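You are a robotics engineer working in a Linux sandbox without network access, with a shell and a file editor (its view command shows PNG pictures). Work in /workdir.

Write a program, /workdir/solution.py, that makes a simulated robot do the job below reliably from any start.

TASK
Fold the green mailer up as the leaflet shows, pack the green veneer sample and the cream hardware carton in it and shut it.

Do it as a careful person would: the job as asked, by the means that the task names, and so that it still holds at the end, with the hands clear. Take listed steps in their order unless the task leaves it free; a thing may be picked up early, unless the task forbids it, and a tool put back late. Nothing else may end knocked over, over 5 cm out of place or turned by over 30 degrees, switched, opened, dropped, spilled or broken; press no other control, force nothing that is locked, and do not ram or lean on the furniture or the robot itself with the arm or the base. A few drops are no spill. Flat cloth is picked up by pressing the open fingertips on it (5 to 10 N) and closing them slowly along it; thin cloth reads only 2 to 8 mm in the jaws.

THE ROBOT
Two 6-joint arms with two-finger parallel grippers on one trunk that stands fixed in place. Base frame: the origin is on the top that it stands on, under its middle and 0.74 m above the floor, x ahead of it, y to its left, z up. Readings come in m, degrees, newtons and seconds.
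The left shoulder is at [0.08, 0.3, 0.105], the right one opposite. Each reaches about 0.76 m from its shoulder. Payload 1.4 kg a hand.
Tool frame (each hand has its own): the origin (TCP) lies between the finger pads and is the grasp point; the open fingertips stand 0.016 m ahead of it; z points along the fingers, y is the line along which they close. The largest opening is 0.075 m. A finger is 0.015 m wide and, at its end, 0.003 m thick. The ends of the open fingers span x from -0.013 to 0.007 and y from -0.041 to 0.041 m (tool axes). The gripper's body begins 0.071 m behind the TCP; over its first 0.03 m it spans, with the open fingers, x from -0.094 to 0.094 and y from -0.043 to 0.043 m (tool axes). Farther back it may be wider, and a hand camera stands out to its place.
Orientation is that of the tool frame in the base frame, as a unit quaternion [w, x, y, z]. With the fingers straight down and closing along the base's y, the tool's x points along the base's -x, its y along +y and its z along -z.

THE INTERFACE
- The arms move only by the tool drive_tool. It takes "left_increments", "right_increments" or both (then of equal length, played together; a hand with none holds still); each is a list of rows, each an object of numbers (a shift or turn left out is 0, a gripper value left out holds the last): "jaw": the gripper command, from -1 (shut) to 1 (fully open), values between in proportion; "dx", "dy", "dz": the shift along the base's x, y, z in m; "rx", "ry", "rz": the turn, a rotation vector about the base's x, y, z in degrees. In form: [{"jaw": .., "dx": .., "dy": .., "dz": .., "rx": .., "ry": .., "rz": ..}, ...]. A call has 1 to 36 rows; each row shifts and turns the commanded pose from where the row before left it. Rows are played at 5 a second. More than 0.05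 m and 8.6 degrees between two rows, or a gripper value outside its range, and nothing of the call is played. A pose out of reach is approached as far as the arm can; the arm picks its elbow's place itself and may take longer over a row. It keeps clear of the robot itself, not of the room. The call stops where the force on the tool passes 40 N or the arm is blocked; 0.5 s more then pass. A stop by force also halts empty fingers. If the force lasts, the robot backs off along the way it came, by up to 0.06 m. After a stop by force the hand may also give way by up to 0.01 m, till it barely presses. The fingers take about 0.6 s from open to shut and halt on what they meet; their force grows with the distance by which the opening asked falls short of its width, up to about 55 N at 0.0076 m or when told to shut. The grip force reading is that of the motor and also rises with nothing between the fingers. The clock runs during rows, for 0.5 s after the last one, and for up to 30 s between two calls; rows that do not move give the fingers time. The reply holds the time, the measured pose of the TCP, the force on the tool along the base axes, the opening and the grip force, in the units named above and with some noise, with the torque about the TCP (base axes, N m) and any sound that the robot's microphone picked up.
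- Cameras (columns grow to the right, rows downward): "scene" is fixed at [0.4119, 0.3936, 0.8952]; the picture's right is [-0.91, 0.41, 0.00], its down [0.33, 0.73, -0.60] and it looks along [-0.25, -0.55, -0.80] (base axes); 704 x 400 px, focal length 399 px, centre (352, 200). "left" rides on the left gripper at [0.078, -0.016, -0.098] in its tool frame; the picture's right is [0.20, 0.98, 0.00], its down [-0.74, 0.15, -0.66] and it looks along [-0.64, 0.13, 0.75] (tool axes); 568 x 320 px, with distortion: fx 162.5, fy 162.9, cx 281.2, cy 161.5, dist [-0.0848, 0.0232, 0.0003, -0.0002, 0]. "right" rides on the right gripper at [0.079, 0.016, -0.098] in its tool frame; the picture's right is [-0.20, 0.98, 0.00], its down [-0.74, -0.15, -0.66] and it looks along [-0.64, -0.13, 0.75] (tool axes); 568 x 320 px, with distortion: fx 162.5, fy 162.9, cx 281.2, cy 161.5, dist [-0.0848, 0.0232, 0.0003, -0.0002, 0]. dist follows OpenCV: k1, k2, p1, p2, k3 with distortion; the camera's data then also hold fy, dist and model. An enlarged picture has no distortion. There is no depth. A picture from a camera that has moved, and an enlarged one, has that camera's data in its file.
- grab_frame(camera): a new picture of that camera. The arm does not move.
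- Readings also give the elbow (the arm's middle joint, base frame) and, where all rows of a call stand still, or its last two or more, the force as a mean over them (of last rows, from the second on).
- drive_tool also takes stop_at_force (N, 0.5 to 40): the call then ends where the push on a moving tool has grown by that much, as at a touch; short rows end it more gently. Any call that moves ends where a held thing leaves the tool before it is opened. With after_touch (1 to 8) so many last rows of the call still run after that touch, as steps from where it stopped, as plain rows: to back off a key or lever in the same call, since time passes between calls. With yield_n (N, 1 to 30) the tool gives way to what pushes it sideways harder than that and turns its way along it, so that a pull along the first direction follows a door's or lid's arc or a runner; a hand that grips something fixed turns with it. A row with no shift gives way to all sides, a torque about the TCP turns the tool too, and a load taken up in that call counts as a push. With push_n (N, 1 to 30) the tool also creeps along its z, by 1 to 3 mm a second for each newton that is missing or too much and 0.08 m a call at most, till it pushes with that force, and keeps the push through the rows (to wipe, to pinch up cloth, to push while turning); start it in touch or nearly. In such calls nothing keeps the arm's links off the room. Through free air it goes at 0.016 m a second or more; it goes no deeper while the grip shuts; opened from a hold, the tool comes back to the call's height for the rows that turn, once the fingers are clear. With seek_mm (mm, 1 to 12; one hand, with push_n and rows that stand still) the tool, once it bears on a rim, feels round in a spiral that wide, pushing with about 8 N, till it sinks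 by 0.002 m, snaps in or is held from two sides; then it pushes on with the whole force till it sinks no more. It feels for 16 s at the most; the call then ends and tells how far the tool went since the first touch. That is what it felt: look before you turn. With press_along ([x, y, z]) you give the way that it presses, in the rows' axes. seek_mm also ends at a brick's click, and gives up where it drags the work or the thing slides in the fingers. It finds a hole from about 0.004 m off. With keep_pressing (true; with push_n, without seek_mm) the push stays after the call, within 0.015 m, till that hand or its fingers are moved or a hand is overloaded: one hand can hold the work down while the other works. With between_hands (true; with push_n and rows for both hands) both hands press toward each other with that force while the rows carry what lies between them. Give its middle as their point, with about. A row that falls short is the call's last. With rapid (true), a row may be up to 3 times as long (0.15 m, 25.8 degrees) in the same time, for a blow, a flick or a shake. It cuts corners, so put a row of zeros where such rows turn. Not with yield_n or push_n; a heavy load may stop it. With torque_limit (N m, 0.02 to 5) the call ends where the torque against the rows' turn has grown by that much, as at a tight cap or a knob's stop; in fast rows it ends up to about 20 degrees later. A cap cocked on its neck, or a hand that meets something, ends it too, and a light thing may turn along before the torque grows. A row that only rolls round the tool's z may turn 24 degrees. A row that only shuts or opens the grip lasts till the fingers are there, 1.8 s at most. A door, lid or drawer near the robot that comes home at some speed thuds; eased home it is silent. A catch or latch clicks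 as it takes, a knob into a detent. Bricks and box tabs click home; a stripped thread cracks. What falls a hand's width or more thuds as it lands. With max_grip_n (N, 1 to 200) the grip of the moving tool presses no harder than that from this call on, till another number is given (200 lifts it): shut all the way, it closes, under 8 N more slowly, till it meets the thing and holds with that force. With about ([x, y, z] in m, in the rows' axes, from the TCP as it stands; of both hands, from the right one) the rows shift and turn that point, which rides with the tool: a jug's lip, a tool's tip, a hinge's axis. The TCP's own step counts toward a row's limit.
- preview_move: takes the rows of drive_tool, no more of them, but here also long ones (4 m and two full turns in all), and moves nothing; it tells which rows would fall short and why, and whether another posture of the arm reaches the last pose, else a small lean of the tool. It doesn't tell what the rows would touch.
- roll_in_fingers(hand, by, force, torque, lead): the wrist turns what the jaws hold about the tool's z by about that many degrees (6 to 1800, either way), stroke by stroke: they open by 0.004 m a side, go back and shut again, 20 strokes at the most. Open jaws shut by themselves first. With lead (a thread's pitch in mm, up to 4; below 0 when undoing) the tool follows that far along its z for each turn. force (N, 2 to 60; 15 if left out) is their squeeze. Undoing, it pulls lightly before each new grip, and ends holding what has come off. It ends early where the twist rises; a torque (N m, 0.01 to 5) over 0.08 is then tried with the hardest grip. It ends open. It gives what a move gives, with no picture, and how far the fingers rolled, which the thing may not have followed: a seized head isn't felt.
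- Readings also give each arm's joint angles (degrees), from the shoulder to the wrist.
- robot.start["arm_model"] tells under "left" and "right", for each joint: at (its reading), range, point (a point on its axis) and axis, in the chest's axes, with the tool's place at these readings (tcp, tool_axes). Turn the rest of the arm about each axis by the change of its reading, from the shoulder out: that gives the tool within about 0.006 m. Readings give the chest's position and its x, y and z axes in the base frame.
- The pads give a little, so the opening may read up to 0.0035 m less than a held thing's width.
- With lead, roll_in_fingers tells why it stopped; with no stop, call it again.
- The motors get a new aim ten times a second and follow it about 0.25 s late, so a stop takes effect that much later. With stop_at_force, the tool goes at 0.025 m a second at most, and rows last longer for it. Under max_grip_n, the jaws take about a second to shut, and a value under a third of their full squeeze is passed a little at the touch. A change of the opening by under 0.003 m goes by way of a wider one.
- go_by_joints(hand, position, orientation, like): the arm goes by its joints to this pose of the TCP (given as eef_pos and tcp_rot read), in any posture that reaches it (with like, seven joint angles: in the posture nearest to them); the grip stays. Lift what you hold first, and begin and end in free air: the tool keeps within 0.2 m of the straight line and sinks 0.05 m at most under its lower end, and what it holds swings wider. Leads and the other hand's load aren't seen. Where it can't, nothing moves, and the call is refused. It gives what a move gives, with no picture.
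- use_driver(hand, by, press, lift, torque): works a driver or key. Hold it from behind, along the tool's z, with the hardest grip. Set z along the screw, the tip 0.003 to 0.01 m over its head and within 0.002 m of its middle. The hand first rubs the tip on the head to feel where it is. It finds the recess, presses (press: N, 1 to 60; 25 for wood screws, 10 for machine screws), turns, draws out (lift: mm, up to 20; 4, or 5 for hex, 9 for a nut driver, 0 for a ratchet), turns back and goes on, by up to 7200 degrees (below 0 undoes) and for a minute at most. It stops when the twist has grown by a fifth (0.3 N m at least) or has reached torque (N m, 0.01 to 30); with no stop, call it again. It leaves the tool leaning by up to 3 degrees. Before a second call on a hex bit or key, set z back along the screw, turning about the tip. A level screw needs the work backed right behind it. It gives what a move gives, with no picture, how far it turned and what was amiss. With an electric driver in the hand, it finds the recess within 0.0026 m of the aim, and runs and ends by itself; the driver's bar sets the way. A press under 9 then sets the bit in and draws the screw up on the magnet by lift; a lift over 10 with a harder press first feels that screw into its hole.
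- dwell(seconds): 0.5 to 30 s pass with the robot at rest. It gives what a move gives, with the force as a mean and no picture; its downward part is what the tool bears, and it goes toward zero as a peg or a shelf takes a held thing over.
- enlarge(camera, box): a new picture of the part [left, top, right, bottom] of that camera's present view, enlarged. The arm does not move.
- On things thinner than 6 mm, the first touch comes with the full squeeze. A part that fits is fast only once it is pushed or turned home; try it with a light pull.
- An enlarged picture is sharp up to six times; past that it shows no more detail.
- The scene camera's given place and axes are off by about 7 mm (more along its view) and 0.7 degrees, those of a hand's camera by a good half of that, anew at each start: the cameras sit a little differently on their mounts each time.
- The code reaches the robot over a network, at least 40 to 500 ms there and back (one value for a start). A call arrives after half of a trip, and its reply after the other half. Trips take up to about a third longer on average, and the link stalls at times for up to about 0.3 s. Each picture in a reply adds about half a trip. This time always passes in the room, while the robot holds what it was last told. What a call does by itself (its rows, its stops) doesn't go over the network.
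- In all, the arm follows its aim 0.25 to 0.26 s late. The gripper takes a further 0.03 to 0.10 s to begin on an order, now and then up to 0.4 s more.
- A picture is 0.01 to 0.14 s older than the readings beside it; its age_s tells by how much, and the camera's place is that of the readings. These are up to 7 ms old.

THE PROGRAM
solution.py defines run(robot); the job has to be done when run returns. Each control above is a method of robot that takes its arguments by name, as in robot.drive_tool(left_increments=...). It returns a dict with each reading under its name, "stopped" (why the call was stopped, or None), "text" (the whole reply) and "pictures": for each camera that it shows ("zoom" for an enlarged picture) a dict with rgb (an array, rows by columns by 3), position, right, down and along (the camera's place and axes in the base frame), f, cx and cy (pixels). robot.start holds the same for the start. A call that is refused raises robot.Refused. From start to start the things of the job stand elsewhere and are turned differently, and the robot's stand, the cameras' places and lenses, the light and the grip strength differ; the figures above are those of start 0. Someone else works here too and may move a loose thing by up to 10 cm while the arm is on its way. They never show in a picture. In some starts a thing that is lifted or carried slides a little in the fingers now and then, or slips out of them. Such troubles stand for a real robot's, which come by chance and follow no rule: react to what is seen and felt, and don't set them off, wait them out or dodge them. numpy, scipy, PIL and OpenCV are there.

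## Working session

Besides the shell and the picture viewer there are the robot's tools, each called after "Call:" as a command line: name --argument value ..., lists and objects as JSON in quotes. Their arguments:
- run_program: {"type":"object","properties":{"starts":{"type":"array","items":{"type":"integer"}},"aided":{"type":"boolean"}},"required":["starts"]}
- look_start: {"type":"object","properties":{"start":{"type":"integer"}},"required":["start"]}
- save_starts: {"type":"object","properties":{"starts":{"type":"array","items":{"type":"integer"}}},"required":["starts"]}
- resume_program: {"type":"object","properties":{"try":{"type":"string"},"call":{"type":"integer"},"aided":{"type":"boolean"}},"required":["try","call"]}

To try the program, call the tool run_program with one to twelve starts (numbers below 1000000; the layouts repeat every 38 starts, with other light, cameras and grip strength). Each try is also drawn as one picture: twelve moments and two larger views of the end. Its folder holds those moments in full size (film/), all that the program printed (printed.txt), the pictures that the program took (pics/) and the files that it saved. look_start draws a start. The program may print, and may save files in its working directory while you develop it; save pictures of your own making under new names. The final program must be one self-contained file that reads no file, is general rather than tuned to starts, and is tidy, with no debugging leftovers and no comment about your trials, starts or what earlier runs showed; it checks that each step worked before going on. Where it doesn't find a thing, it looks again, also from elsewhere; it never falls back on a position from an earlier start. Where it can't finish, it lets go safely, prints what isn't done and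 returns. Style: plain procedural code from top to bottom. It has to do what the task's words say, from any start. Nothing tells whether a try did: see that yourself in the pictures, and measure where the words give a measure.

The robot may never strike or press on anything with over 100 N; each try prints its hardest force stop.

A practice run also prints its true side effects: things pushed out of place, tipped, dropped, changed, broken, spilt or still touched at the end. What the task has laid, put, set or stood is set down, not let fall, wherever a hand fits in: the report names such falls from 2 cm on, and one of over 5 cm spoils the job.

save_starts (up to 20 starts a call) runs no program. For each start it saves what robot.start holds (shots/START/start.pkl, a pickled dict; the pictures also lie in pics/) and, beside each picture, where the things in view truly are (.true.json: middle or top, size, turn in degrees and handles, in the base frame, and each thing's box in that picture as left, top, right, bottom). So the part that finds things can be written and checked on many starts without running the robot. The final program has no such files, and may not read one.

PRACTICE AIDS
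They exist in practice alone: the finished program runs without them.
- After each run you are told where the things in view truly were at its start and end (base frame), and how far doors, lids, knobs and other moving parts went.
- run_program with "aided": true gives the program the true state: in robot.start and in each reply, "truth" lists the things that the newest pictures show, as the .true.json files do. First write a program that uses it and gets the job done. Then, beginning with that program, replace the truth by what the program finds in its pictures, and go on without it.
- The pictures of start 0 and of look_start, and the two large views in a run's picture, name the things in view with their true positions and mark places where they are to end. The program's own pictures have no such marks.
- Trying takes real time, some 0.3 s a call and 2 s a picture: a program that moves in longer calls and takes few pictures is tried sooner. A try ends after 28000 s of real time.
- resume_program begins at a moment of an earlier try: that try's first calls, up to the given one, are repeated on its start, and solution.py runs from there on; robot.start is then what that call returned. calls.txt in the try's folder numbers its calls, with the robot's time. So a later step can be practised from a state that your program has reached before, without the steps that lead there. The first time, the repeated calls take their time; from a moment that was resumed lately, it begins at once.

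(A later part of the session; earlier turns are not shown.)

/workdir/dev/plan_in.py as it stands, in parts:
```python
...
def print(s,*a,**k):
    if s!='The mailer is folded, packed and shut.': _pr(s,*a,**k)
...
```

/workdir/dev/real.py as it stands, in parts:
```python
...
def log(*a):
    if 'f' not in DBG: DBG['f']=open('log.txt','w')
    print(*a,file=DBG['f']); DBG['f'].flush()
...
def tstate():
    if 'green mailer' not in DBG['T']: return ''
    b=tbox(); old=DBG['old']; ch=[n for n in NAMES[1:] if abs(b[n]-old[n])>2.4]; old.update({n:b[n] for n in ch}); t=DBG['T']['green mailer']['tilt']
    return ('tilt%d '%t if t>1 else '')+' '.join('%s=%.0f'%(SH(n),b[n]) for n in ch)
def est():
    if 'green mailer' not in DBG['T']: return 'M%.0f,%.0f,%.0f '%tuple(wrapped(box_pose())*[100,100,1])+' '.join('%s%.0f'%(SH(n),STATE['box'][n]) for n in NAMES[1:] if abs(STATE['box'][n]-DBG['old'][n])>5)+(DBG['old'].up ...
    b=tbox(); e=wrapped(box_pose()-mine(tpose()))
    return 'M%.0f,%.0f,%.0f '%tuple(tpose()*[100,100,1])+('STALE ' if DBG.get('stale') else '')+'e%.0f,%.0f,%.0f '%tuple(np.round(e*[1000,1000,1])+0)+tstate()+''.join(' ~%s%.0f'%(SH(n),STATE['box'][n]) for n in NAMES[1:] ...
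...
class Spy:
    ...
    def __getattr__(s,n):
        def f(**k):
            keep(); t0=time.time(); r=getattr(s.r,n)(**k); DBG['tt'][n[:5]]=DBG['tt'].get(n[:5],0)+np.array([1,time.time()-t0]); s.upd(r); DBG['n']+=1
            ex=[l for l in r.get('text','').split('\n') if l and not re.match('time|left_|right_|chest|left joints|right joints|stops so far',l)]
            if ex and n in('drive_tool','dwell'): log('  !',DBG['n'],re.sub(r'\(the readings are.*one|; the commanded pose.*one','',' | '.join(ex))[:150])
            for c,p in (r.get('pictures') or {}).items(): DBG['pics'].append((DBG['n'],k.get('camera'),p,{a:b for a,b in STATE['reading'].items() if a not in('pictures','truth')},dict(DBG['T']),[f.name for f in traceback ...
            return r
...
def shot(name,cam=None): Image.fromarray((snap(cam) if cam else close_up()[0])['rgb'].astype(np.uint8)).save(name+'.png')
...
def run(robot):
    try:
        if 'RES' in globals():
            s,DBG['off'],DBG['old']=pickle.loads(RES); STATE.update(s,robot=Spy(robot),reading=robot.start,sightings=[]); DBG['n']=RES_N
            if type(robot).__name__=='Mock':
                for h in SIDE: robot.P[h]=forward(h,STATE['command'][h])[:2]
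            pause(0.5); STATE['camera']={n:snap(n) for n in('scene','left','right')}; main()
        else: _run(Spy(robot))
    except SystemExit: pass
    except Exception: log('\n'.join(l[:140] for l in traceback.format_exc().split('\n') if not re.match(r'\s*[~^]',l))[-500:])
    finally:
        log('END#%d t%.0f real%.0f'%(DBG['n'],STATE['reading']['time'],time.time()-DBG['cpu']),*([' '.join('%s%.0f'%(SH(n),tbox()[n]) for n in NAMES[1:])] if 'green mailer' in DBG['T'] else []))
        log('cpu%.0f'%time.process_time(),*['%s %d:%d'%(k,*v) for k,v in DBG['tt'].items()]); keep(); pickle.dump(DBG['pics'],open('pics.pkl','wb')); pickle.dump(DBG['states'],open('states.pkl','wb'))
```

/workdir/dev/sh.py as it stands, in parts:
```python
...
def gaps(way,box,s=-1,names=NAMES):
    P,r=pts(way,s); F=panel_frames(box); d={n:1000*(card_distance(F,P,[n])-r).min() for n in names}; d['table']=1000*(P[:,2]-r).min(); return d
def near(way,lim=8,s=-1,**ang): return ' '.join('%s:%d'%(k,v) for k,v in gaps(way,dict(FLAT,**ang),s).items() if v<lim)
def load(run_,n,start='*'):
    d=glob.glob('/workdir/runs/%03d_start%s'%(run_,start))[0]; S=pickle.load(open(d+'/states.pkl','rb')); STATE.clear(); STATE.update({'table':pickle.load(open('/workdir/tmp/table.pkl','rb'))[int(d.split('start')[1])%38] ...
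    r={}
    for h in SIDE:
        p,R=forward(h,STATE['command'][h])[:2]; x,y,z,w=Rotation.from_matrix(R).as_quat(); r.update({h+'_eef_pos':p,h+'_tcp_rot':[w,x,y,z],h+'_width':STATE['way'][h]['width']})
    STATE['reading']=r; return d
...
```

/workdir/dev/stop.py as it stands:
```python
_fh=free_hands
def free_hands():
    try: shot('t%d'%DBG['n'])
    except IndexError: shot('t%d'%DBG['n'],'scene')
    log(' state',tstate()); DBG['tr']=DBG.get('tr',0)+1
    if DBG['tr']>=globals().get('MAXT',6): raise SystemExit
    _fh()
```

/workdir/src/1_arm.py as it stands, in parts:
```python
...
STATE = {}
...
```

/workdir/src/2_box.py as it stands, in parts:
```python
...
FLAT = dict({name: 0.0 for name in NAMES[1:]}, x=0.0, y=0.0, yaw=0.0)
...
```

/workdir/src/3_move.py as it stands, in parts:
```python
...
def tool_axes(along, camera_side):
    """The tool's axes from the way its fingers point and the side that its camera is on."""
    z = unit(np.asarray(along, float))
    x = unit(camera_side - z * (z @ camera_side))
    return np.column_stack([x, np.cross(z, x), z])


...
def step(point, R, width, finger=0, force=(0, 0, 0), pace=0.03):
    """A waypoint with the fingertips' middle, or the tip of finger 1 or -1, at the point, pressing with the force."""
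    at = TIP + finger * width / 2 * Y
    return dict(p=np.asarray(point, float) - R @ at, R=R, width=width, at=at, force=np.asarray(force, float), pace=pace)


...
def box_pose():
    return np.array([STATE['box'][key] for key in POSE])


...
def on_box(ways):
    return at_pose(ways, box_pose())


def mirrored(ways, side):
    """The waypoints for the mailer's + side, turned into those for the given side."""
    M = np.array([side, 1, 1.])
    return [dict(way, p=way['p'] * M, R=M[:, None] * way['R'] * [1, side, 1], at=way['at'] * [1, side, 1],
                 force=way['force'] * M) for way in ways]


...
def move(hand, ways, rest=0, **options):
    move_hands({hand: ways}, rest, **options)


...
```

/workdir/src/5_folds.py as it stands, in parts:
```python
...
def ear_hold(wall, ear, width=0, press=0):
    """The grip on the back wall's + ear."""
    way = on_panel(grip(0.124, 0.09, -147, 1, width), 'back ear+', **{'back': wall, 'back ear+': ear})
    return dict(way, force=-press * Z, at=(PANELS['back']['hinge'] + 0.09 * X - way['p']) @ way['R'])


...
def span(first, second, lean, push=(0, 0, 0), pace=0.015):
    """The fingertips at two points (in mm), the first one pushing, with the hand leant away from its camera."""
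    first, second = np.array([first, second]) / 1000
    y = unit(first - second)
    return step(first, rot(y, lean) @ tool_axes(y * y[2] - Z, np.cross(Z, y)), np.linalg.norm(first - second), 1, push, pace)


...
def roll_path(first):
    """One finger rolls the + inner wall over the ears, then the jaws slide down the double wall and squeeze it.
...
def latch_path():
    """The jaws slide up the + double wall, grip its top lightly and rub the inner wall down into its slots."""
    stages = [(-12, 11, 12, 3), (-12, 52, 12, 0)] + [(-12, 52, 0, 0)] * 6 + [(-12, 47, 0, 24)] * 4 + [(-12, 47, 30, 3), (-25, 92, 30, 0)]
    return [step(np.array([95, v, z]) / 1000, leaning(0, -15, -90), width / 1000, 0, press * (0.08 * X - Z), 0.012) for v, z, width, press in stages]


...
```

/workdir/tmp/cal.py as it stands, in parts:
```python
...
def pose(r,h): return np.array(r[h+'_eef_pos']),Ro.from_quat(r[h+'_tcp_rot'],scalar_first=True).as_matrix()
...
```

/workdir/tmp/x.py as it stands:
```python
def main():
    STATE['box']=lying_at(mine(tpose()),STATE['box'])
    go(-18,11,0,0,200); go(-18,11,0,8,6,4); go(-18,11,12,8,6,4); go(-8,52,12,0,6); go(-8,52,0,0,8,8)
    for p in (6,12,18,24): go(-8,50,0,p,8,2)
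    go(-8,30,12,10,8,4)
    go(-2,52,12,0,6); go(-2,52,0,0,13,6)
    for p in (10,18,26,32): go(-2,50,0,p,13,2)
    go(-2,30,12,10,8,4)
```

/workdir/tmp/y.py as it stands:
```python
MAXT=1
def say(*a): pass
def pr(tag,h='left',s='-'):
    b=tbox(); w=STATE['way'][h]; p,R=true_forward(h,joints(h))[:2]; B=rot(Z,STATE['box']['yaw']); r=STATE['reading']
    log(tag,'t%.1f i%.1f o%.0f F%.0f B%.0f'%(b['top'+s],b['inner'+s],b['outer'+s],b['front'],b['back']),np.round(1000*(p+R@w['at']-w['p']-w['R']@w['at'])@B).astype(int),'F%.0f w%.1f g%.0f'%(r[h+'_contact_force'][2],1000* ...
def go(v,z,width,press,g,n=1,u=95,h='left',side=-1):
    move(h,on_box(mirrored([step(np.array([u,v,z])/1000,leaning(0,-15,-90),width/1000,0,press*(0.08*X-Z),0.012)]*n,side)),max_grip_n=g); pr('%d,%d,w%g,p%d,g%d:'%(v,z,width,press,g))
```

```bash
cd /workdir && sed -n 1,110p src/1_arm.py; cat dev/sh.py | head -60; grep -h "reach" runs/078_start23/log.txt | cut -c1-200
```

```text
"""Fold the green mailer, pack the veneer sample and the hardware carton in it and shut it.

Lengths are in metres and angles in degrees. The mailer's own axes are u (along the front wall),
v (toward the lid) and z; a name that ends in + or - is the panel on that side of u.
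"""
import re
from contextlib import suppress
from itertools import product

import cv2
import numpy as np
from scipy.spatial.transform import Rotation

X, Y, Z = np.eye(3)
SIDE = {'left': 1.0, 'right': -1.0}
OTHER = {'left': 'right', 'right': 'left'}
STATE = {}


class Trouble(Exception):
    """A step could not be done."""


# ---------------------------------------------------------------- the arms

JOINT_LOW = np.array([-148, -88, 24, -88, 2, -118.])
JOINT_HIGH = np.array([173, 118, 175, 88, 178, 118.])
MOTOR_GIVE = np.degrees(1 / np.array([80, 80, 80, 10, 10, 10.]))    # degrees per N m
LINK_GIVE = np.array([0.06, 0.06, 0.04, 0.58, 0.7, 0.7])            # the same, unseen by the motors
TIP = np.array([-0.001, 0, 0.015])
OPEN = 0.075
# An arm's errors: six joint offsets, the camera's shift and turn, the foot's shift and tilt.
ERROR_GUESS = np.r_[np.zeros(16), -1.0]
ERROR_SPREAD = np.r_[1.2, 0.8, 0.8, 2.5, 2.5, 2.5, [0.004] * 3, [0.35] * 3, 0.012, 0.004, 0.003, 0.4, 0.6]


def sin(deg):
    return np.sin(np.radians(deg))


def cos(deg):
    return np.cos(np.radians(deg))


def unit(v):
    return v / np.linalg.norm(v, axis=-1, keepdims=True)


def rot(axis, deg):
    K = np.cross(np.eye(3), unit(np.asarray(axis, float)))
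    deg = np.asarray(deg, float)[..., None, None]
    return np.eye(3) + sin(deg) * K + (1 - cos(deg)) * (K @ K)


def turn_of(vector):
    return Rotation.from_rotvec(vector, degrees=True).as_matrix()


def turn_between(R0, R1):
    return Rotation.from_matrix(R1 @ np.swapaxes(R0, -1, -2)).as_rotvec(degrees=True)


def put(points, poses):
    """Points in a thing's own axes, at each of the poses (x, y, yaw)."""
    x, y, yaw = np.moveaxis(np.asarray(poses, float), -1, 0)[..., None]
    u, v, z = points.T
    return np.stack([x + u * cos(yaw) - v * sin(yaw), y + u * sin(yaw) + v * cos(yaw), z + 0 * x], -1)


def lattice(*ranges):
    return np.stack(np.meshgrid(*ranges, indexing='ij'), -1).reshape(-1, len(ranges))


def foot_of(hand):
    return np.array([0.06, 0.3 * SIDE[hand], 0.105])


def forward(hand, q):
    """The TCP's place and axes, and each joint's place and axis, for one or many postures."""
    s, q = SIDE[hand], np.moveaxis(np.asarray(q, float), -1, 0)
    swing = rot(Z, -s * q[0])
    pitch = swing @ rot(Y, q[1] + q[2] + q[3] - 180)
    lean = pitch @ rot(X, s * (q[4] - 90))
    R = lean @ rot(Z, s * q[5]) * [-1, 1, -1]
    shoulder = foot_of(hand) + swing @ [0.02, 0, 0]
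    elbow = shoulder + swing @ rot(Y, q[1]) @ [0, 0, 0.264]
    wrist = elbow + swing @ rot(Y, q[1] + q[2] - 90) @ [0.245, 0, 0.06]
    knuckle = wrist + pitch @ [0, 0, -0.074]
    places = np.stack([shoulder - swing @ [0.02, 0, 0], shoulder, elbow, wrist, knuckle, knuckle], -2)
    axes = np.stack([-s * swing @ Z, swing @ Y, swing @ Y, swing @ Y, s * pitch @ X, s * lean @ Z], -2)
    return knuckle + R @ [0.044, 0, 0.1663], R, places, axes


def inverse(hand, p, R):
    """The joint angles for a pose of the TCP; out of reach, the elbow's falls below its range."""
    s = SIDE[hand]
    w = p - R @ [0.044, 0, 0.1663] - foot_of(hand)
    swing = np.arctan2(w[..., 1], w[..., 0])
    M = rot(Z, -np.degrees(swing)) @ R * [-1, 1, -1]
    pitch = np.arctan2(M[..., 0, 2], M[..., 2, 2])
    lean = np.arcsin(np.clip(-M[..., 1, 2], -1, 1))
    roll = np.arctan2(M[..., 1, 0], M[..., 1, 1])
    r = np.hypot(w[..., 0], w[..., 1]) - 0.02 + 0.074 * np.sin(pitch)
    z = w[..., 2] + 0.074 * np.cos(pitch)
    upper, fore = 0.264, np.hypot(0.245, 0.06)
    c = (r * r + z * z - upper ** 2 - fore ** 2) / (2 * upper * fore)
    bend = np.arccos(np.clip(c, -1, 1))
    shoulder = np.arctan2(r, z) - np.arctan2(fore * np.sin(bend), upper + fore * np.cos(bend))
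    elbow = bend + np.arctan2(0.06, 0.245)
    return np.degrees(np.stack([-s * swing, shoulder, elbow - np.maximum(c - 1, 0),
"""offline shell: exec this, then boot(n)"""
import os; os.environ['OMP_NUM_THREADS']=os.environ['OPENBLAS_NUM_THREADS']='1'
import sys,glob,time,pickle,json
from PIL import Image
sys.path.insert(0,'/workdir/dev'); from mock import Mock
for _f in sorted(glob.glob('/workdir/src/*.py')): exec(compile(open(_f).read(),_f,'exec'))
np.set_printoptions(precision=3,suppress=True,linewidth=170)
def boot(n):
    g=globals(); g['N']=n
    if 'OUT' not in g: exec(open('/workdir/dev/plan_in.py').read(),g)
    g['do_job']=g['find_mailer']; STATE.clear(); run(Mock(n))
def sheet(ims,cols,name='a'):
    h,w=np.max([i.shape[:2] for i in ims],0); ims=[np.pad(np.clip(i,0,255).astype(np.uint8),((0,h-i.shape[0]),(0,w-i.shape[1]),(0,0))) for i in ims]; ims+=[0*ims[0]]*(-len(ims)%cols)
    Image.fromarray(np.vstack([np.hstack(ims[i:i+cols]) for i in range(0,len(ims),cols)])).save(f'/workdir/tmp/{name}.png')
def why(h,ways,pose):
    L=[]
    for i,w in enumerate(at_pose(ways,pose)):
        q=true_inverse(h,w['p'],w['R']); B=arm_balls(h,q,w['width'])
        for qq in (q,postures(h,[w])[0]): m=np.minimum(qq-JOINT_LOW,JOINT_HIGH-qq); L.append((m.min(),'J%d'%(m.argmin()+1),i))
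        for a,b,n,k in ((B[:15],B[15:20],'own',10),(B,POST,'post',0),(B[:15],np.array([[*foot_of(h)[:2],.03,.045]]),'foot',0),(B,item_balls(),'item',0)): L.append((1000*ball_gap(a,b)+k,n,i))
        L+=[(1000*(B[10:,2]-B[10:,3]).min(),'table',i),(1000*(leaflet_distance(B[:,:3])-B[:,3]).min()-8,'leaf',i)]
    seen={}
    for v,n,i in sorted(L): seen.setdefault(n,'%d%s@%d'%(v,n,i))
    return ' '.join(list(seen.values())[:3])
def gapwhy(hand,ways,ow,pose,**k):
    a,b=[arm_balls(h,postures(h,at_pose([backed_off(w,0) for w in p],pose)),0) for h,p in((hand,ways),(OTHER[hand],ow))]
    d=np.linalg.norm(a[:,:,None,None,:3]-b[...,:3],axis=-1)-a[:,:,None,None,3]-b[...,3]; l=np.vstack([a,b]); c=(card_distance(panel_frames(lying_at(pose,dict(STATE['box'],**k))),l[...,:3])-l[...,3]); c[:,:16]=1
    return 'gap%d w%db%d-w%db%d'%(1000*d.min()+20,*np.unravel_index(d.argmin(),d.shape))+' card%d w%db%d'%(1000*c.min()+10,*np.unravel_index(c.argmin(),c.shape))
def diag(jobs,helps,top=2,**k):
    for hand,side,ways in jobs:
        P=PLACES; r=room_at(hand,ways,P); r[r>0]=np.minimum(r[r>0],2*mailer_room(P[r>0])); L=[]
        for hold in HOLDS:
            if hold[0]!=hand: ow=helps(hold,side); b=room_at(hold[0],hold_path(hold,easy_wall())[:3:2]+ow,P,r); L.append((b.max(),(b>5).sum(),hold,b.argmax()))
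        for v,n,hold,i in sorted(L)[::-1][:top]:
            ow=helps(hold,side)
            print(hand[0],'alone%d'%r.max(),*(('%.0f n%d'%(v,n),hold[1:],P[i],why(hand,ways,P[i]),'/',why(hold[0],hold_path(hold,easy_wall())[:3:2]+ow,P[i]),gapwhy(hand,ways,ow,P[i],**k)) if v>0 else '-'))
            if v<=0: break
from functools import lru_cache
def seg(a,b,d=4): a,b=np.array(a,float),np.array(b,float); return np.linspace(a,b,max(2,int(np.linalg.norm(b-a)/d)+1))
@lru_cache(99)
def cloud(w,s=-1):
    """balls in the tool frame, mm"""
    P=[]
    for z in (16,13,10,6,2,-2,-6,-10,-15,-20,-25,-30,-35,-40,-45,-50,-57):
        x0=np.interp(-z,[-16,0,20,37,47,51],[-4,-19,-38,-55,-75,-95]); t=np.interp(-z,[-16,0,12,20,35,50,58],[3,4.5,7,10,16,22,24])
        for sg in(1,-1):
            for y in ((w/2+t,) if w<3 else (w/2,w/2+t)): P.append(seg((x0,sg*y,z),(8,sg*y,z),5 if z>-12 else 9))
    for z in(-58,-72,-86):
        c=[(-96,-44,z),(8,-44,z),(8,44,z),(-96,44,z)]
        for a,b in zip(c,c[1:]+c[:1]): P.append(seg(a,b,9))
    P=np.vstack(P); P=np.c_[P,0*P[:,0]]
    B=[(-44,0,-100,29),(-44,0,-125,29),(-80,0,-95,18),(-44,0,-166,42),(85,-16*s,-108,17)]+[(*p,5) for p in seg((-15,0,-122),(70,-16*s,-112),10)]
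    return np.vstack([P,B])/1000
def pts(way,s=-1):
    c=cloud(round(way['width']*1000),s); return way['p']+c[:,:3]@way['R'].T,c[:,3]
def gaps(way,box,s=-1,names=NAMES):
    P,r=pts(way,s); F=panel_frames(box); d={n:1000*(card_distance(F,P,[n])-r).min() for n in names}; d['table']=1000*(P[:,2]-r).min(); return d
def near(way,lim=8,s=-1,**ang): return ' '.join('%s:%d'%(k,v) for k,v in gaps(way,dict(FLAT,**ang),s).items() if v<lim)
def load(run_,n,start='*'):
    d=glob.glob('/workdir/runs/%03d_start%s'%(run_,start))[0]; S=pickle.load(open(d+'/states.pkl','rb')); STATE.clear(); STATE.update({'table':pickle.load(open('/workdir/tmp/table.pkl','rb'))[int(d.split('start')[1])%38],**pickle.loads(S[n])[0]})
  ! 264 right hand out of reach, approached as far as the arm can: row 24 (row 24: the arm would meet the robot's body; short by 0.005 m and 3.0 degrees)
  ! 295 right hand out of reach, approached as far as the arm can: row 2 (row 2: the arm would meet the robot's body; short by 0.021 m and 4.0 degrees)
```

```bash
cd /workdir && sed -n 110,190p src/1_arm.py; sed -n 50,140p src/2_box.py; cat src/6_plan.py
```

```text
    return np.degrees(np.stack([-s * swing, shoulder, elbow - np.maximum(c - 1, 0),
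                                pitch - shoulder - elbow + np.pi, np.pi / 2 + s * lean, s * roll], -1))


def joint_room(q):
    return np.minimum(q - JOINT_LOW, JOINT_HIGH - q).min(-1)


def joint_torques(places, axes, point, force):
    return (np.cross(point[..., None, :] - places, force[..., None, :]) * axes).sum(-1)


def sag(hand, q):
    """How far the arm's weight bends each joint beyond its reading."""
    p, R, places, axes = forward(hand, q)
    loads = ((1.4, places[..., 1:3, :].mean(-2)), (1.0, places[..., 2:4, :].mean(-2)),
             (0.45, places[..., 4, :] + 0.04 * SIDE[hand] * axes[..., 4, :]),
             (0.4, p + R @ [-0.044, 0, -0.16]), (0.7, p + R @ [-0.035, 0, -0.09]))
    return LINK_GIVE * sum(joint_torques(places, axes, middle, -9.8 * mass * Z) * (np.arange(6) <= link + 1)
                           for link, (mass, middle) in enumerate(loads))


def true_forward(hand, q):
    """Like forward, from the joints' readings to where the arm really is."""
    error, foot = STATE['error'][hand], foot_of(hand)
    tilt, shift = turn_of([*error[15:], 0]), foot + error[12:15]
    p, R, places, axes = forward(hand, q + error[:6] + sag(hand, q))
    return (p - foot) @ tilt.T + shift, tilt @ R, (places - foot) @ tilt.T + shift, axes @ tilt.T


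def true_inverse(hand, p, R):
    error, foot = STATE['error'][hand], foot_of(hand)
    tilt = turn_of([*error[15:], 0])
    q = inverse(hand, (p - foot - error[12:15]) @ tilt + foot, tilt.T @ R) - error[:6]
    return q - sag(hand, q)


def read_pose(hand):
    w, *xyz = STATE['reading'][hand + '_tcp_rot']
    return np.array(STATE['reading'][hand + '_eef_pos'], float), Rotation.from_quat([*xyz, w]).as_matrix()


def joints(hand):
    return inverse(hand, *read_pose(hand))


def opening(hand):
    return STATE['reading'][hand + '_width']


def with_radii(middles, radii):
    return np.concatenate([middles, np.broadcast_to(np.array(radii)[:, None], middles.shape[:-1] + (1,))], -1)


def tool_balls(hand, p, R, width):
    """Balls (x, y, z, radius) that cover the two fingers (4 each), the gripper's body and its camera."""
    w, s = width / 2 + 0.003, SIDE[hand]
    finger = np.array([[-0.002, w, 0.009, 0.007], [-0.011, w, -0.010, 0.018],
                       [-0.02, w, -0.04, 0.027], [-0.068, w, -0.05, 0.027]])
    tool = np.vstack([finger, finger * [1, -1, 1, 1],
                      [[-0.025, 0, -0.085, 0.048], [-0.06, 0, -0.085, 0.048], [-0.044, 0, -0.13, 0.04],
                       [-0.044, 0, -0.166, 0.045], [0.015, 0, -0.13, 0.02], [0.05, -0.01 * s, -0.122, 0.02],
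                       [0.083, -0.016 * s, -0.106, 0.024]]])
    return with_radii(p[..., None, :] + tool[:, :3] @ np.swapaxes(R, -1, -2), tool[:, 3])


def arm_balls(hand, q, width):
    """Balls that cover the hand (the first 15), the upper arm (6) and the forearm."""
    p, R, places, axes = true_forward(hand, q)
    shoulder, elbow, wrist, knuckle = (places[..., j, :] for j in (1, 2, 3, 4))
    bend = elbow + 0.057 * (wrist - elbow) + 0.231 * np.cross(wrist - elbow, axes[..., 2, :])
    links = [shoulder + (elbow - shoulder) * t for t in np.linspace(0, 1, 6)]
    links += [bend + (wrist - bend) * t for t in np.linspace(0.2, 1, 5)] + [knuckle + 0.065 * SIDE[hand] * axes[..., 4, :]]
    radii = [0.065] + [0.045] * 4 + [0.058] + [0.045] * 5 + [0.048]
    return np.concatenate([tool_balls(hand, p, R, width), with_radii(np.stack(links, -2), radii)], -2)




def panel_frames(box):
    """Where each panel is: the turn and shift from the flat blank's axes to the base frame."""
    frames = {'base': (rot(Z, box['yaw']), np.array([box['x'], box['y'], 0]))}
    for name in NAMES[1:]:
        panel = PANELS[name]
        R, t = frames[panel['parent']]
        turn = rot(panel['axis'], box[name])
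        frames[name] = (R @ turn, t + R @ (panel['hinge'] - turn @ panel['hinge']))
    return frames


def beyond_outline(name, points):
    return (points[..., :2] @ PANELS[name]['normals'].T - PANELS[name]['limits']).max(-1)


def card_distance(frames, points, names=NAMES):
    distance = np.inf
    for name in names:
        flat = (points - frames[name][1]) @ frames[name][0]
        distance = np.minimum(distance, np.hypot(np.maximum(beyond_outline(name, flat), 0), flat[..., 2] - CARD / 2))
    return distance - CARD / 2


def ball_gap(balls, others):
    """The least gap between each set of balls and the others."""
    c, o = balls[..., :3], np.swapaxes(others, -1, -2)
    squares = (c * c).sum(-1)[..., None] - 2 * c @ o[..., :3, :] + (o[..., :3, :] ** 2).sum(-2, keepdims=True)
    return (np.sqrt(np.maximum(squares, 0)) - balls[..., 3:] - o[..., 3:, :]).min((-1, -2), initial=1)


def seen_from(name, points):
    """The points along the leaflet's or the table's front edge, behind that edge and above the table."""
    x, y, yaw = STATE[name]
    return np.moveaxis((points - [x, y, 0]) @ rot(Z, yaw), -1, 0)


def leaflet_distance(points):
    """The distance to the leaflet, to the wall behind it and to what stands beside the table."""
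    (a, b, z), (aside, behind, _) = seen_from('leaflet', points), seen_from('table', points)
    beyond = np.array([z * cos(63) - b * sin(63), abs(a) - 0.21, z - 0.265])
    leaflet = np.hypot(np.maximum(beyond[::2].max(0), 0), np.maximum(beyond[1], 0)) + np.minimum(beyond.max(0), 0)
    return np.min([leaflet, 0.79 - behind, 0.77 - abs(aside)], 0)


def on_table(points):
    """How far the points lie within the table's top."""
    aside, behind, _ = seen_from('table', points)
    return np.min([0.54 - abs(aside), behind, 0.68 - behind], 0)


def item_balls():
    """Balls that cover the items that lie on the table."""
    spots = lattice([-0.4, -0.13, 0.13, 0.4], [-0.27, 0.27], [0.2])
    return np.vstack([np.zeros((0, 4))] + [with_radii(put(spots * ITEMS[name], pose), [0.018] * 8) for name, pose in STATE['items'].items()])


def body_gap(hand, q):
    """How far the hand's corners keep from the upper arm and from the arms' feet, beyond what the robot itself allows."""
    p, R, places, axes = forward(hand, q)
    motor = places[..., 4:5, :] + 0.067 * SIDE[hand] * axes[..., 4:5, :]
    corners = np.concatenate([p[..., None, :] + HULL[:, :3] * [1, SIDE[hand], 1] @ np.swapaxes(R, -1, -2), motor], -2)
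    radii = np.r_[HULL[:, 3], 0.017]
    upper = with_radii(np.linspace(places[..., 1, :], places[..., 2, :], 6, axis=-2)[..., :5, :], [0.063, 0.06, 0.055, 0.045, 0.04])
    beyond = np.maximum(abs(np.where(Y, abs(corners), corners) - [0.06, 0.3, 0]) - [0.062, 0.127, 0.08], 0)
    return np.minimum(ball_gap(with_radii(corners, radii), upper), (np.linalg.norm(beyond, axis=-1) - radii).min(-1))


def arm_gaps(hand, q, width, box=None, other=None):
    """The gaps between the arm and itself, the post, the things, and if given the mailer's panels and the other arm."""
    balls = arm_balls(hand, q, width)
    c, r = balls[..., :3], balls[..., 3]
    ahead = ((c[..., 11, :] - foot_of(hand)) * rot(Z, -SIDE[hand] * q[..., 0])[..., 0]).sum(-1)
    gaps = [body_gap(hand, q), ahead - 0.04,
            ball_gap(np.delete(balls, 15, -2), np.vstack([POST, item_balls(), [*foot_of(OTHER[hand]), 0.1]])),
            (c[..., 2] - r)[..., 10:].min(-1), (leaflet_distance(c) - r).min(-1) - 0.008]
    if box is not None:
        frames = panel_frames(box)
        gaps += [np.delete(card_distance(frames, c, [name]) - r, 15, -1).min(-1) for name in NAMES]
        gaps.append((c[..., 2] - r).min(-1) - 0.012)
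    if other is not None:
        gaps.append(ball_gap(balls, other) - 0.005)
    return np.stack(gaps, -1)


def arm_room(hand, q, width, box=None, other=None):
    return arm_gaps(hand, q, width, box, other).min(-1)


# ---------------------------------------------------------------- choosing where the mailer should lie

HOLDS = list(product(SIDE, (1, -1), (125, 100, 135)))
PLACES = lattice(np.arange(0.12, 0.53, 0.015), np.arange(-0.42, 0.43, 0.015), range(-198, 20, 6))


def wrapped(change):
    """A change of pose, with its turn taken the short way round."""
    return change - 360 * np.round(change / 360 * Z)


def room_at(hand, ways, poses, room=30.0, other=None):
    """For each pose of the ways, the arm's least room on them: in degrees at a joint or in millimetres round the arm."""
    room, turns = np.zeros(len(poses)) + room, rot(Z, poses[:, 2])
    for exact, way in product((False, True), ways):
        live = np.flatnonzero(room > 0)
        if not len(live):
            break
        p, R = turns[live] @ way['p'] + poses[live] * [1, 1, 0], turns[live] @ way['R']
        if exact:
            q = true_inverse(hand, p, R)
            aim = pressing(hand, q, way['at'], turns[live] @ way['force'])
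            room[live] = np.min([room[live], joint_room(q), joint_room(aim), 1000 * body_gap(hand, aim),
                                 1000 * arm_room(hand, q, way['width'], other=other)], 0)
        else:
            room[live[joint_room(inverse(hand, p, R)) < -3]] = 0
    return room


def mailer_room(poses):
    """For each pose, how far (mm) the mailer keeps from the things round it and, with more care, its weight from the table's edge."""
    rim = rim_points(panel_frames(lying_at(0 * Z, STATE['box'])))[::6]
    points = with_radii(put(rim, poses), [0.012] * len(rim))
    feet = [[*foot_of(hand)[:2], z, 0.055] for hand in SIDE for z in (0.03, 0.1)]
    return 1000 * np.min([leaflet_distance(points[..., :3]).min(-1) - 0.012, ball_gap(points, item_balls()),
                          ball_gap(points[..., rim[:, 2] > 0.015, :], np.vstack([POST[:8], feet])),
                          0.22 * (on_table(put(np.array([[0, 0.06, 0], [0, -0.02, 0]]), poses)).min(-1) - 0.012)], 0)


def gap_between(hand, ways, other_ways, poses, shape):
    """For each pose, the least gap (mm) between the two arms on their ways, and between their links and the mailer."""
    turns, middles, arms = rot(Z, poses[:, 2])[:, None], poses[:, None] * [1, 1, 0], []
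    for arm, path in ((hand, ways), (OTHER[hand], other_ways))[:1 + bool(other_ways)]:
        p, R = (np.array([way[key] for way in path if 'alone' not in way]) for key in 'pR')
        arms.append(arm_balls(arm, true_inverse(arm, put(p, poses), turns @ R), 0))
    links = np.concatenate(arms, 1)[:, :, 20:]
    card = card_distance(panel_frames(lying_at(0 * Z, shape)), (links[..., :3] - middles[:, None]) @ turns, NAMES[:5]) - links[..., 3]
    apart = ball_gap(*(balls.reshape(len(poses), -1, 4) for balls in arms)) if other_ways else 1
    return 1000 * np.minimum(apart - 0.008, card.min((1, 2)) + 0.01)


def best_of(places, jobs, helps, angles):
    """The job (hand, side, ways), the other hand's hold and the mailer's pose that leave the arms the most room, and that room.

    helps(hold, side) gives the ways of the other hand; the angles are those of panels that the job takes out of the arms' way.
    """
    change = wrapped(places - box_pose())
    poses = box_pose() + np.vstack([0 * Z, change])
    effort = np.r_[-1.5, 12 * np.hypot(*change.T[:2]) + 0.02 * abs(change[:, 2])]
    best, choice = -99, None
    for hand, side, ways in jobs:
        room = room_at(hand, ways, poses, 13)
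        room[room > 0] = np.minimum(room[room > 0], 2 * mailer_room(poses[room > 0]))
        for hold in (hold for hold in HOLDS if hold[0] != hand):
            other_ways = helps(hold, side)
            both = room_at(hold[0], hold_path(hold, easy_wall())[:3:2] + other_ways, poses, room)
            toll = effort + (hold != STATE['hold']) + 2 * (hold[1] == side) + 1.5 * (hold[2] != 125) + 999 * (both <= 0)
            for batch in np.array_split(np.argsort(toll - both)[:400], min(20, len(poses))):
                if both[batch[0]] - toll[batch[0]] > best:
                    least = np.minimum(both[batch], gap_between(hand, ways, other_ways, poses[batch], dict(STATE['box'], **angles)))
                    scores = least - toll[batch] - 999 * (least <= 0)
                    if scores.max() > best:
                        best, choice = scores.max(), ((hand, side, ways), hold, poses[batch[scores.argmax()]], least[scores.argmax()])
    return choice


def best_place(jobs, helps, **angles):
    """Like best_of, first among the places nearby and then ever farther."""
    away = np.linalg.norm(wrapped(PLACES - box_pose()) * [1, 1, 0.002], axis=1)
    for places, enough in ((PLACES[away < 0.07], 10), (PLACES[::5], 10), (PLACES, 0)):
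        choice = best_of(places, jobs, helps, angles)
        if choice and choice[3] > enough:
            return choice
    raise Trouble('there is no place where both hands reach the mailer')


def hold_room(poses):
    """For each of the mailer's poses and each hold, the arm's room while the other arm rests."""
    resting = {hand: arm_balls(hand, STATE['rest'][hand], OPEN) for hand in SIDE}
    return np.stack([room_at(hold[0], hold_path(hold, easy_wall())[:3:2], poses, other=resting[OTHER[hold[0]]]) for hold in HOLDS], -1)


def easy_wall():
    """The angle at which the front wall is held while the mailer is moved."""
    return (68, 83, 88)[min(2, len(STATE['folded']))]


def next_stroke(goal, last_hold):
    """The hold for the next stroke on the mailer's way to the goal, the number of poses that it lasts, and the whole way; or None."""
    start, rng = box_pose(), np.random.default_rng(0)
    change = wrapped(goal - start)
    least, choice = 50, None
    for count, enough in ((1, 2.5), (100, 4.5), (500, 50)):
        changes = change - np.outer(np.arange(count) % 2, Z) * 360 * np.sign(change[2]) * (abs(change[2]) > 100)
        corners = start + np.linspace(0, 1, 4)[:, None, None] * changes
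        corners[1:3, 1:] += (rng.normal(size=(count - 1, 3)) + rng.normal(size=(2, count - 1, 3))) * [0.035, 0.05, 15]
        length = (np.linalg.norm(np.diff(corners, axis=0) * [1, 1, 0.004], axis=2)).sum(0)
        steps = int(np.median(length) / 0.075) + 1
        tracks = np.concatenate([np.linspace(a, b, steps, endpoint=False) for a, b in zip(corners, corners[1:])] + [corners[3:]])
        clear = mailer_room(tracks)
        free = (clear >= min(0, clear[0, 0]) - 1).all(0)
        if not free.any():
            continue
        tracks, length = tracks[:, free], length[free]
        room = hold_room(tracks.reshape(-1, 3))
        toll = np.where(room > 0, np.exp(-abs(room) / 3), 99).reshape(len(tracks), -1, len(HOLDS))
        to_go, swaps = toll[-1] + [last_hold not in (None, hold) for hold in HOLDS], []
        for here in toll[-2::-1]:
            stay = here + to_go
            to_go = np.minimum(stay, 1 + 3 * here + (stay + 2 * here).min(1, keepdims=True))
            swaps.insert(0, to_go < stay)
        cost = stay + length[:, None] + [hold != STATE['hold'] for hold in HOLDS]
        track, k = np.unravel_index(cost.argmin(), cost.shape)
        if cost.min() < least:
            least, choice = cost.min(), (HOLDS[k], ([swap[track, k] for swap in swaps[1:]] + [True]).index(True) + 2, tracks[:, track])
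        if least < enough:
            return choice
    return None
```

```bash
cd /workdir && cat > tmp/q.py <<'E'
exec(open('dev/sh.py').read())
load(80,301); print(STATE['command'])
load(80,304); print(STATE['command'])
P=roll_path(True)+latch_path()
ang={'front':84,'back':89,'outer+':90,'top+':75,'inner+':105,'front ear+':90,'back ear+':90}
for i,w in enumerate(P): 
    g=gaps(w,dict(FLAT,**ang),-1,['lid','wing+','back','tuck']); print(i,' '.join('%s%d'%(k[:2],v) for k,v in g.items() if v<14 and k!='table'),end=' | ')
print()
for e in (70,85,92,98): print(e,near(ear_hold(89,e),12,front=84,back=89,**{'back ear+':e,'outer+':45,'front ear+':85}))
for n in (263,264,294,295):
    load(78,n,23); print(n,STATE['command']['right'],box_pose(),STATE['way']['right']['p'])
E
python3 tmp/q.py; ./lt 78 23 255-266 288-297
```

```text
{'left': array([ 44.788,  13.018, 115.84 ,  38.507,  94.427,  13.26 ]), 'right': array([ 68.596,   2.695, 134.079,  51.052, 137.006,  89.945])}
{'left': array([ 45.149,  10.696, 115.418,  37.879,  93.232,  13.646]), 'right': array([ 68.471,   0.409, 131.961,  52.715, 145.74 ,  90.448])}
0  | 1  | 2  | 3  | 4  | 5  | 6  | 7  | 8  | 9  | 10  | 11  | 12  | 13  | 14  | 15 wi10 | 16  | 17  | 18 li7 wi7 | 19 li0 wi0 | 20 li0 wi0 | 21 li0 wi0 | 22 li0 wi0 | 23 li0 wi0 | 24 li0 wi0 | 25 li0 wi0 tu4 | 26 li0 wi0 tu4 | 27 li0 wi0 tu4 | 28 li0 wi0 tu4 | 29 li0 wi0 tu4 | 30 li0 wi0 tu4 | 31 li0 wi0 tu4 | 32 li0 wi0 tu5 | 33 li0 wi0 tu5 | 34 li0 wi0 tu5 | 35 li0 wi0 tu5 | 36 li0 wi0 tu5 | 37 tu10 | 
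70 outer+:9 top+:9 inner+:-1 front ear+:5 back ear+:1
85 inner+:11 front ear+:6 back ear+:1
92 front ear+:3 back ear+:1
98 front ear+:0 back ear+:1
263 [-31.981 -35.661 145.346  62.401  25.079  69.245] [  0.252  -0.025 261.848] [ 0.24  -0.219  0.187]
264 [-31.981 -35.661 145.346  62.401  25.079  69.245] [  0.252  -0.025 261.848] [ 0.24  -0.219  0.187]
294 [ 73.19  -20.602 149.747  14.224 104.688 -13.768] [  0.258  -0.025 259.129] [ 0.18  -0.061  0.034]
295 [ 73.19  -20.602 149.747  14.224 104.688 -13.768] [  0.258  -0.025 259.129] [ 0.18  -0.061  0.034]
l#255 r 0.89 M27,-2,-114 e0,-1,0; .257 ro721 r[1 0 -2]F[0 1 0]w16 B=49 o+=44; l#260 r 0.65 M25,-2,-98 e-1,-2,-1 ~o+56; l#263 r 0.67 M25,-2,-98 e-1,-1,-1 ~o+56; ! 264 right hand out of reach, approached as far as the arm can: row 24 (row 24: the arm would meet the robot's body; short by 0.005 m and 3.0 degrees); TROUBLE#266 a move was cut short roll_first_wall>take_hold>visit>travel>play; state o-=50
.289 ro721 r[1 0 -1]F[2 -1 0]w16; l#292 r 0.80 M26,-2,-101 e-2,-1,0; .294 ta521 r[-1 0 3]F[0 0 0]w2 F=66; ! 295 right hand out of reach, approached as far as the arm can: row 2 (row 2: the arm would meet the robot's body; short by 0.021 m and 4.0 degrees); TROUBLE#297 a move was cut short move_hands>play; state
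```

```bash
cd /workdir && python3 - <<'E'
p='dev/real.py'; s=open(p).read()
s=s.replace("""|; the commanded pose.*one','',' | '.join(ex))[:150])""","""|; the commanded pose.*one|, approached as far as the arm can: row \\d+','',' | '.join(ex))[:230])""").replace("[-500:])","[-260:])")
open(p,'w').write(s)
E
sed -i 's/leaning(0,-15,-90)/leaning(0,-26,-90)/' tmp/y.py; ./mk dev/real.py dev/res.py dev/stop.py tmp/y.py tmp/x.py
```

```text
(no output)
```

Call:
resume_program --try "079_start1" --call 295 --aided true

```text
start 1: the program ran to its end; ended at 703 s after 21 calls; force stops 0; side effects: sample box right back ear is still touched; sample box left inner is still touched; sample box front is still touched; picture: runs/081_start1/film.png
truly, at the start (base frame, m): green mailer middle [0.195, -0.099, 0.002], turned 83.0 degrees; green veneer sample middle [0.081, -0.494, 0.008], turned 94.0 degrees; green mailer inside top [0.191, -0.098, 0.003], turned 83.0 degrees; cream hardware carton middle [0.093, 0.128, 0.009], turned 59.0 degrees; green mailer left front ear middle [0.265, -0.229, 0.002], turned to -0.0 degrees (shut 90.0, open 0.0); green mailer front wall middle [0.281, -0.11, 0.002], turned to 0.0 degrees (shut 90.0, open 0.0); green mailer left wall top middle [0.175, -0.26, 0.002], turned to 0.0 degrees (shut 90.0, open 0.0); green mailer left inner wall middle [0.17, -0.293, 0.002], turned to 0.0 degrees (shut 90.0, open 0.0); green mailer left outer wall middle [0.179, -0.227, 0.002], turned to -0.0 degrees (shut 90.0, open 0.0); green mailer right inner wall middle [0.22, 0.096, 0.002], turned to 0.0 degrees (shut 90.0, open 0.0); green mailer right wall top middle [0.216, 0.063, 0.002], turned to 0.0 degrees (shut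 90.0, open 0.0); green mailer right front ear middle [0.295, 0.009, 0.002], turned to -0.0 degrees (shut 90.0, open 0.0); green mailer left back ear middle [0.095, -0.207, 0.002], turned to 0.0 degrees (shut 90.0, open 0.0); green mailer right outer wall middle [0.212, 0.029, 0.002], turned to -0.0 degrees (shut 90.0, open 0.0); green mailer back wall middle [0.109, -0.088, 0.002], turned to -0.0 degrees (shut 90.0, open 0.0); green mailer right back ear middle [0.125, 0.031, 0.002], turned to 0.0 degrees (shut 90.0, open 0.0)
truly, at the end (base frame, m): green mailer middle [0.277, -0.02, 0.002], turned -121.0 degrees; green veneer sample middle [0.081, -0.494, 0.008], turned 94.0 degrees; green mailer left front ear middle [0.296, 0.079, 0.034], turned to 89.6 degrees (shut 90.0, open 0.0); green mailer right back ear middle [0.252, -0.121, 0.03], turned to 80.5 degrees (shut 90.0, open 0.0); green mailer left outer wall middle [0.328, 0.064, 0.032], turned to 90.0 degrees (shut 90.0, open 0.0); green mailer left inner wall middle [0.324, 0.058, 0.035], turned to 110.8 degrees (shut 90.0, open 0.0); green mailer right outer wall middle [0.21, -0.13, 0.006], turned to 9.3 degrees (shut 90.0, open 0.0); green mailer right front ear middle [0.194, -0.087, 0.034], turned to 79.5 degrees (shut 90.0, open 0.0); green mailer left wall top middle [0.326, 0.061, 0.064], turned to 69.0 degrees (shut 90.0, open 0.0); green mailer right wall top middle [0.193, -0.159, 0.012], turned to 0.9 degrees (shut 90.0, open 0.0); green mailer right lid wing middle [0.267, -0.143, 0.118], turned to 0.0 degrees (shut 90.0, open 0.0); green mailer front wall middle [0.225, 0.011, 0.032], turned to 82.3 degrees (shut 90.0, open 0.0); green mailer right inner wall middle [0.176, -0.187, 0.018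], turned to 1.0 degrees (shut 90.0, open 0.0); green mailer back wall middle [0.324, -0.049, 0.032], turned to 91.3 degrees (shut 90.0, open 0.0); green mailer lid middle [0.324, -0.049, 0.118], turned to -1.1 degrees (shut 90.0, open 0.0); green mailer left lid wing middle [0.379, 0.045, 0.118], turned to 3.8 degrees (shut 90.0, open 0.0)
truly, parts that move: green mailer left front ear turns from 90 (shut) to 0 (open) degrees: -0 at the start, -0 to 89.9 on the way, 89.6 at the end; green mailer front wall turns from 90 (shut) to 0 (open) degrees: 0 at the start, 0 to 82.4 on the way, 82.3 at the end; green mailer left wall top turns from 90 (shut) to 0 (open) degrees: 0 at the start, 0 to 70.5 on the way, 69 at the end; green mailer left inner wall turns from 90 (shut) to 0 (open) degrees: 0 at the start, 0 to 112.5 on the way, 110.8 at the end; green mailer left outer wall turns from 90 (shut) to 0 (open) degrees: -0 at the start, -0 to 90.3 on the way, 90 at the end; green mailer right inner wall turns from 90 (shut) to 0 (open) degrees: 0 at the start, 0 to 1 on the way, 1 at the end; green mailer right wall top turns from 90 (shut) to 0 (open) degrees: 0 at the start, 0 to 1 on the way, 0.9 at the end; green mailer right front ear turns from 90 (shut) to 0 (open) degrees: -0 at the start, -0 to 79.5 on the way, 79.5 at the end
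```

```bash
cd /workdir && cat runs/081_start1/log.txt | cut -c1-240
```

```text
-18,11,w0,p0,g200: t70.3 i109.8 o90 F82 B91 [  1 -10  -3] F2 w8.4 g53
-18,11,w0,p8,g6: t70.5 i109.5 o90 F82 B91 [  0 -11  -4] F9 w9.0 g9
-18,11,w12,p8,g6: t69.2 i109.4 o90 F82 B91 [  0 -12  -5] F5 w12.2 g0
-8,52,w12,p0,g6: t67.7 i106.7 o90 F82 B91 [  0 -12 -11] F-2 w12.4 g1
-8,52,w0,p0,g8: t69.0 i111.0 o90 F82 B91 [ -2 -12 -10] F-3 w8.8 g23
-8,50,w0,p6,g8: t69.5 i110.6 o90 F82 B91 [ -2 -13 -11] F1 w8.8 g23
-8,50,w0,p12,g8: t69.5 i110.5 o90 F82 B91 [ -2 -15 -15] F7 w8.8 g24
-8,50,w0,p18,g8: t69.5 i110.5 o90 F82 B91 [ -2 -17 -16] F12 w8.8 g23
-8,50,w0,p24,g8: t69.6 i110.4 o90 F82 B91 [ -1 -19 -17] F18 w8.8 g24
-8,30,w12,p10,g8: t69.2 i109.5 o90 F82 B91 [ -3 -28 -21] F2 w13.0 g0
-2,52,w12,p0,g6: t66.7 i108.8 o90 F82 B91 [ -3 -14 -11] F-1 w12.0 g2
-2,52,w0,p0,g13: t67.5 i112.5 o90 F82 B91 [ -4 -14 -11] F1 w8.8 g26
-2,50,w0,p10,g13: t67.7 i112.2 o90 F82 B91 [ -4 -18 -15] F3 w8.8 g25
-2,50,w0,p18,g13: t67.9 i112.1 o90 F82 B91 [ -4 -21 -18] F13 w8.8 g25
-2,50,w0,p26,g13: t67.9 i112.1 o90 F82 B91 [ -4 -25 -21] F20 w8.8 g25
-2,50,w0,p32,g13: t68.2 i111.8 o90 F82 B91 [ -4 -26 -25] F24 w8.8 g25
-2,30,w12,p10,g8: t69.0 i110.8 o90 F82 B91 [ -7 -31 -23] F2 w12.8 g0
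END#316 t703 real94 F82 B91 L-1 T0 o+9 t+1 i+1 fe+80 be+80 w+0 o-90 t-69 i-111 fe-90 be-0 w-4
cpu1 dwell 1:2 grab_ 3:3 drive 17:86
```

```bash
cd /workdir
./rs 78 269 'roll_first_wall' 1 && sed -i 's/leaning(0,-26,-90)/leaning(0,-20,-90)/' tmp/y.py && cat > tmp/x.py <<'E'
def both(width=0,press=0):
    return step([0.096+width/8,0.015,0.021],tool_axes(Y-Z,-Z),width,0,-press*Z,0.012)
def main():
    hand,side='left',-1
    P=roll_path(True)
    new=[span(*n) for n in (((77,-6,72),(84,-61,46),30,(-2,0,-7)),((78,-4,61),(86,-60,40),32,(-1.5,0,-14)),((78,-4,61),(85,-46,43),32,(-1.5,1,-18),0.004),((78,-4,59),(85,-44,41),32,(-1.5,1,-22),0.001))]
    move(hand,on_box(mirrored(new,side)),max_grip_n=200); pr('pre')
    move('right',on_box([ear_hold(86,85,0.022)]*2+[both(0.022)])); pr('open','right'); log(tstate())
    move('right',on_box([both()]*3+[both(0,8)])); pr('both','right'); log(tstate()); shot('a')
    move(hand,on_box(mirrored(P[13:16],side))); pr('swung')
    move(hand,on_box(mirrored(P[16:21],side))); pr('down')
    go(-14,14,0,0,200,3); go(-14,14,0,8,6,4); go(-14,11,0,14,3,4); go(-14,11,12,8,6,4);  go(-14,11,30,0,6,4)
    log(est())
E
./mk dev/real.py dev/res.py dev/stop.py tmp/y.py tmp/x.py
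```

```text
(no output)
```

Call:
resume_program --try "078_start1" --call 269 --aided true

```text
start 1: the program ran to its end; ended at 668 s after 15 calls; force stops 0; side effects: sample box right front ear is still touched; sample box right back ear is still touched; picture: runs/082_start1/film.png
truly, at the start (base frame, m): green mailer middle [0.195, -0.099, 0.002], turned 83.0 degrees; green veneer sample middle [0.081, -0.494, 0.008], turned 94.0 degrees; green mailer inside top [0.191, -0.098, 0.003], turned 83.0 degrees; cream hardware carton middle [0.093, 0.128, 0.009], turned 59.0 degrees; green mailer left front ear middle [0.265, -0.229, 0.002], turned to -0.0 degrees (shut 90.0, open 0.0); green mailer front wall middle [0.281, -0.11, 0.002], turned to 0.0 degrees (shut 90.0, open 0.0); green mailer left wall top middle [0.175, -0.26, 0.002], turned to 0.0 degrees (shut 90.0, open 0.0); green mailer left inner wall middle [0.17, -0.293, 0.002], turned to 0.0 degrees (shut 90.0, open 0.0); green mailer left outer wall middle [0.179, -0.227, 0.002], turned to -0.0 degrees (shut 90.0, open 0.0); green mailer right inner wall middle [0.22, 0.096, 0.002], turned to 0.0 degrees (shut 90.0, open 0.0); green mailer right wall top middle [0.216, 0.063, 0.002], turned to 0.0 degrees (shut 90.0, open 0.0); green mailer right front ear middle [0.295, 0.009, 0.002], turned to -0.0 degrees (shut 90.0, open 0.0); green mailer left back ear middle [0.095, -0.207, 0.002], turned to 0.0 degrees (shut 90.0, open 0.0); green mailer right outer wall middle [0.212, 0.029, 0.002], turned to -0.0 degrees (shut 90.0, open 0.0); green mailer back wall middle [0.109, -0.088, 0.002], turned to -0.0 degrees (shut 90.0, open 0.0); green mailer right back ear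 middle [0.125, 0.031, 0.002], turned to 0.0 degrees (shut 90.0, open 0.0)
truly, at the end (base frame, m): green mailer middle [0.271, -0.023, 0.002], turned -119.0 degrees; green veneer sample middle [0.081, -0.494, 0.008], turned 94.0 degrees; green mailer inside top [0.275, -0.025, 0.003], turned -119.0 degrees; cream hardware carton middle [0.298, 0.326, 0.009], turned 178.0 degrees; green mailer left front ear middle [0.289, 0.075, 0.031], turned to 89.5 degrees (shut 90.0, open 0.0); green mailer left outer wall middle [0.319, 0.063, 0.032], turned to 89.6 degrees (shut 90.0, open 0.0); green mailer left inner wall middle [0.315, 0.057, 0.034], turned to 98.3 degrees (shut 90.0, open 0.0); green mailer right back ear middle [0.255, -0.124, 0.033], turned to 88.5 degrees (shut 90.0, open 0.0); green mailer right outer wall middle [0.211, -0.134, 0.015], turned to 25.7 degrees (shut 90.0, open 0.0); green mailer right front ear middle [0.198, -0.092, 0.031], turned to 88.2 degrees (shut 90.0, open 0.0); green mailer left wall top middle [0.317, 0.06, 0.063], turned to 81.0 degrees (shut 90.0, open 0.0); green mailer right wall top middle [0.196, -0.16, 0.03], turned to 0.9 degrees (shut 90.0, open 0.0); green mailer left back ear middle [0.347, 0.044, 0.033], turned to 89.5 degrees (shut 90.0, open 0.0); green mailer right inner wall middle [0.182, -0.186, 0.045], turned to 1.0 degrees (shut 90.0, open 0.0); green mailer front wall middle [0.222, 0.004, 0.032], turned to 89.7 degrees (shut 90.0, open 0.0); green mailer right lid wing middle [0.279, -0.152, 0.118], turned to 0.1 degrees (shut 90.0, open 0.0)
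truly, parts that move: green mailer left front ear turns from 90 (shut) to 0 (open) degrees: -0 at the start, -0 to 91.6 on the way, 89.5 at the end; green mailer front wall turns from 90 (shut) to 0 (open) degrees: 0 at the start, 0 to 90.7 on the way, 89.7 at the end; green mailer left wall top turns from 90 (shut) to 0 (open) degrees: 0 at the start, 0 to 92.8 on the way, 81 at the end; green mailer left inner wall turns from 90 (shut) to 0 (open) degrees: 0 at the start, 0 to 110.2 on the way, 98.3 at the end; green mailer left outer wall turns from 90 (shut) to 0 (open) degrees: -0 at the start, -0 to 90.2 on the way, 89.6 at the end; green mailer right inner wall turns from 90 (shut) to 0 (open) degrees: 0 at the start, 0 to 1 on the way, 1 at the end; green mailer right wall top turns from 90 (shut) to 0 (open) degrees: 0 at the start, 0 to 1 on the way, 0.9 at the end; green mailer right front ear turns from 90 (shut) to 0 (open) degrees: -0 at the start, -0 to 88.2 on the way, 88.2 at the end
```

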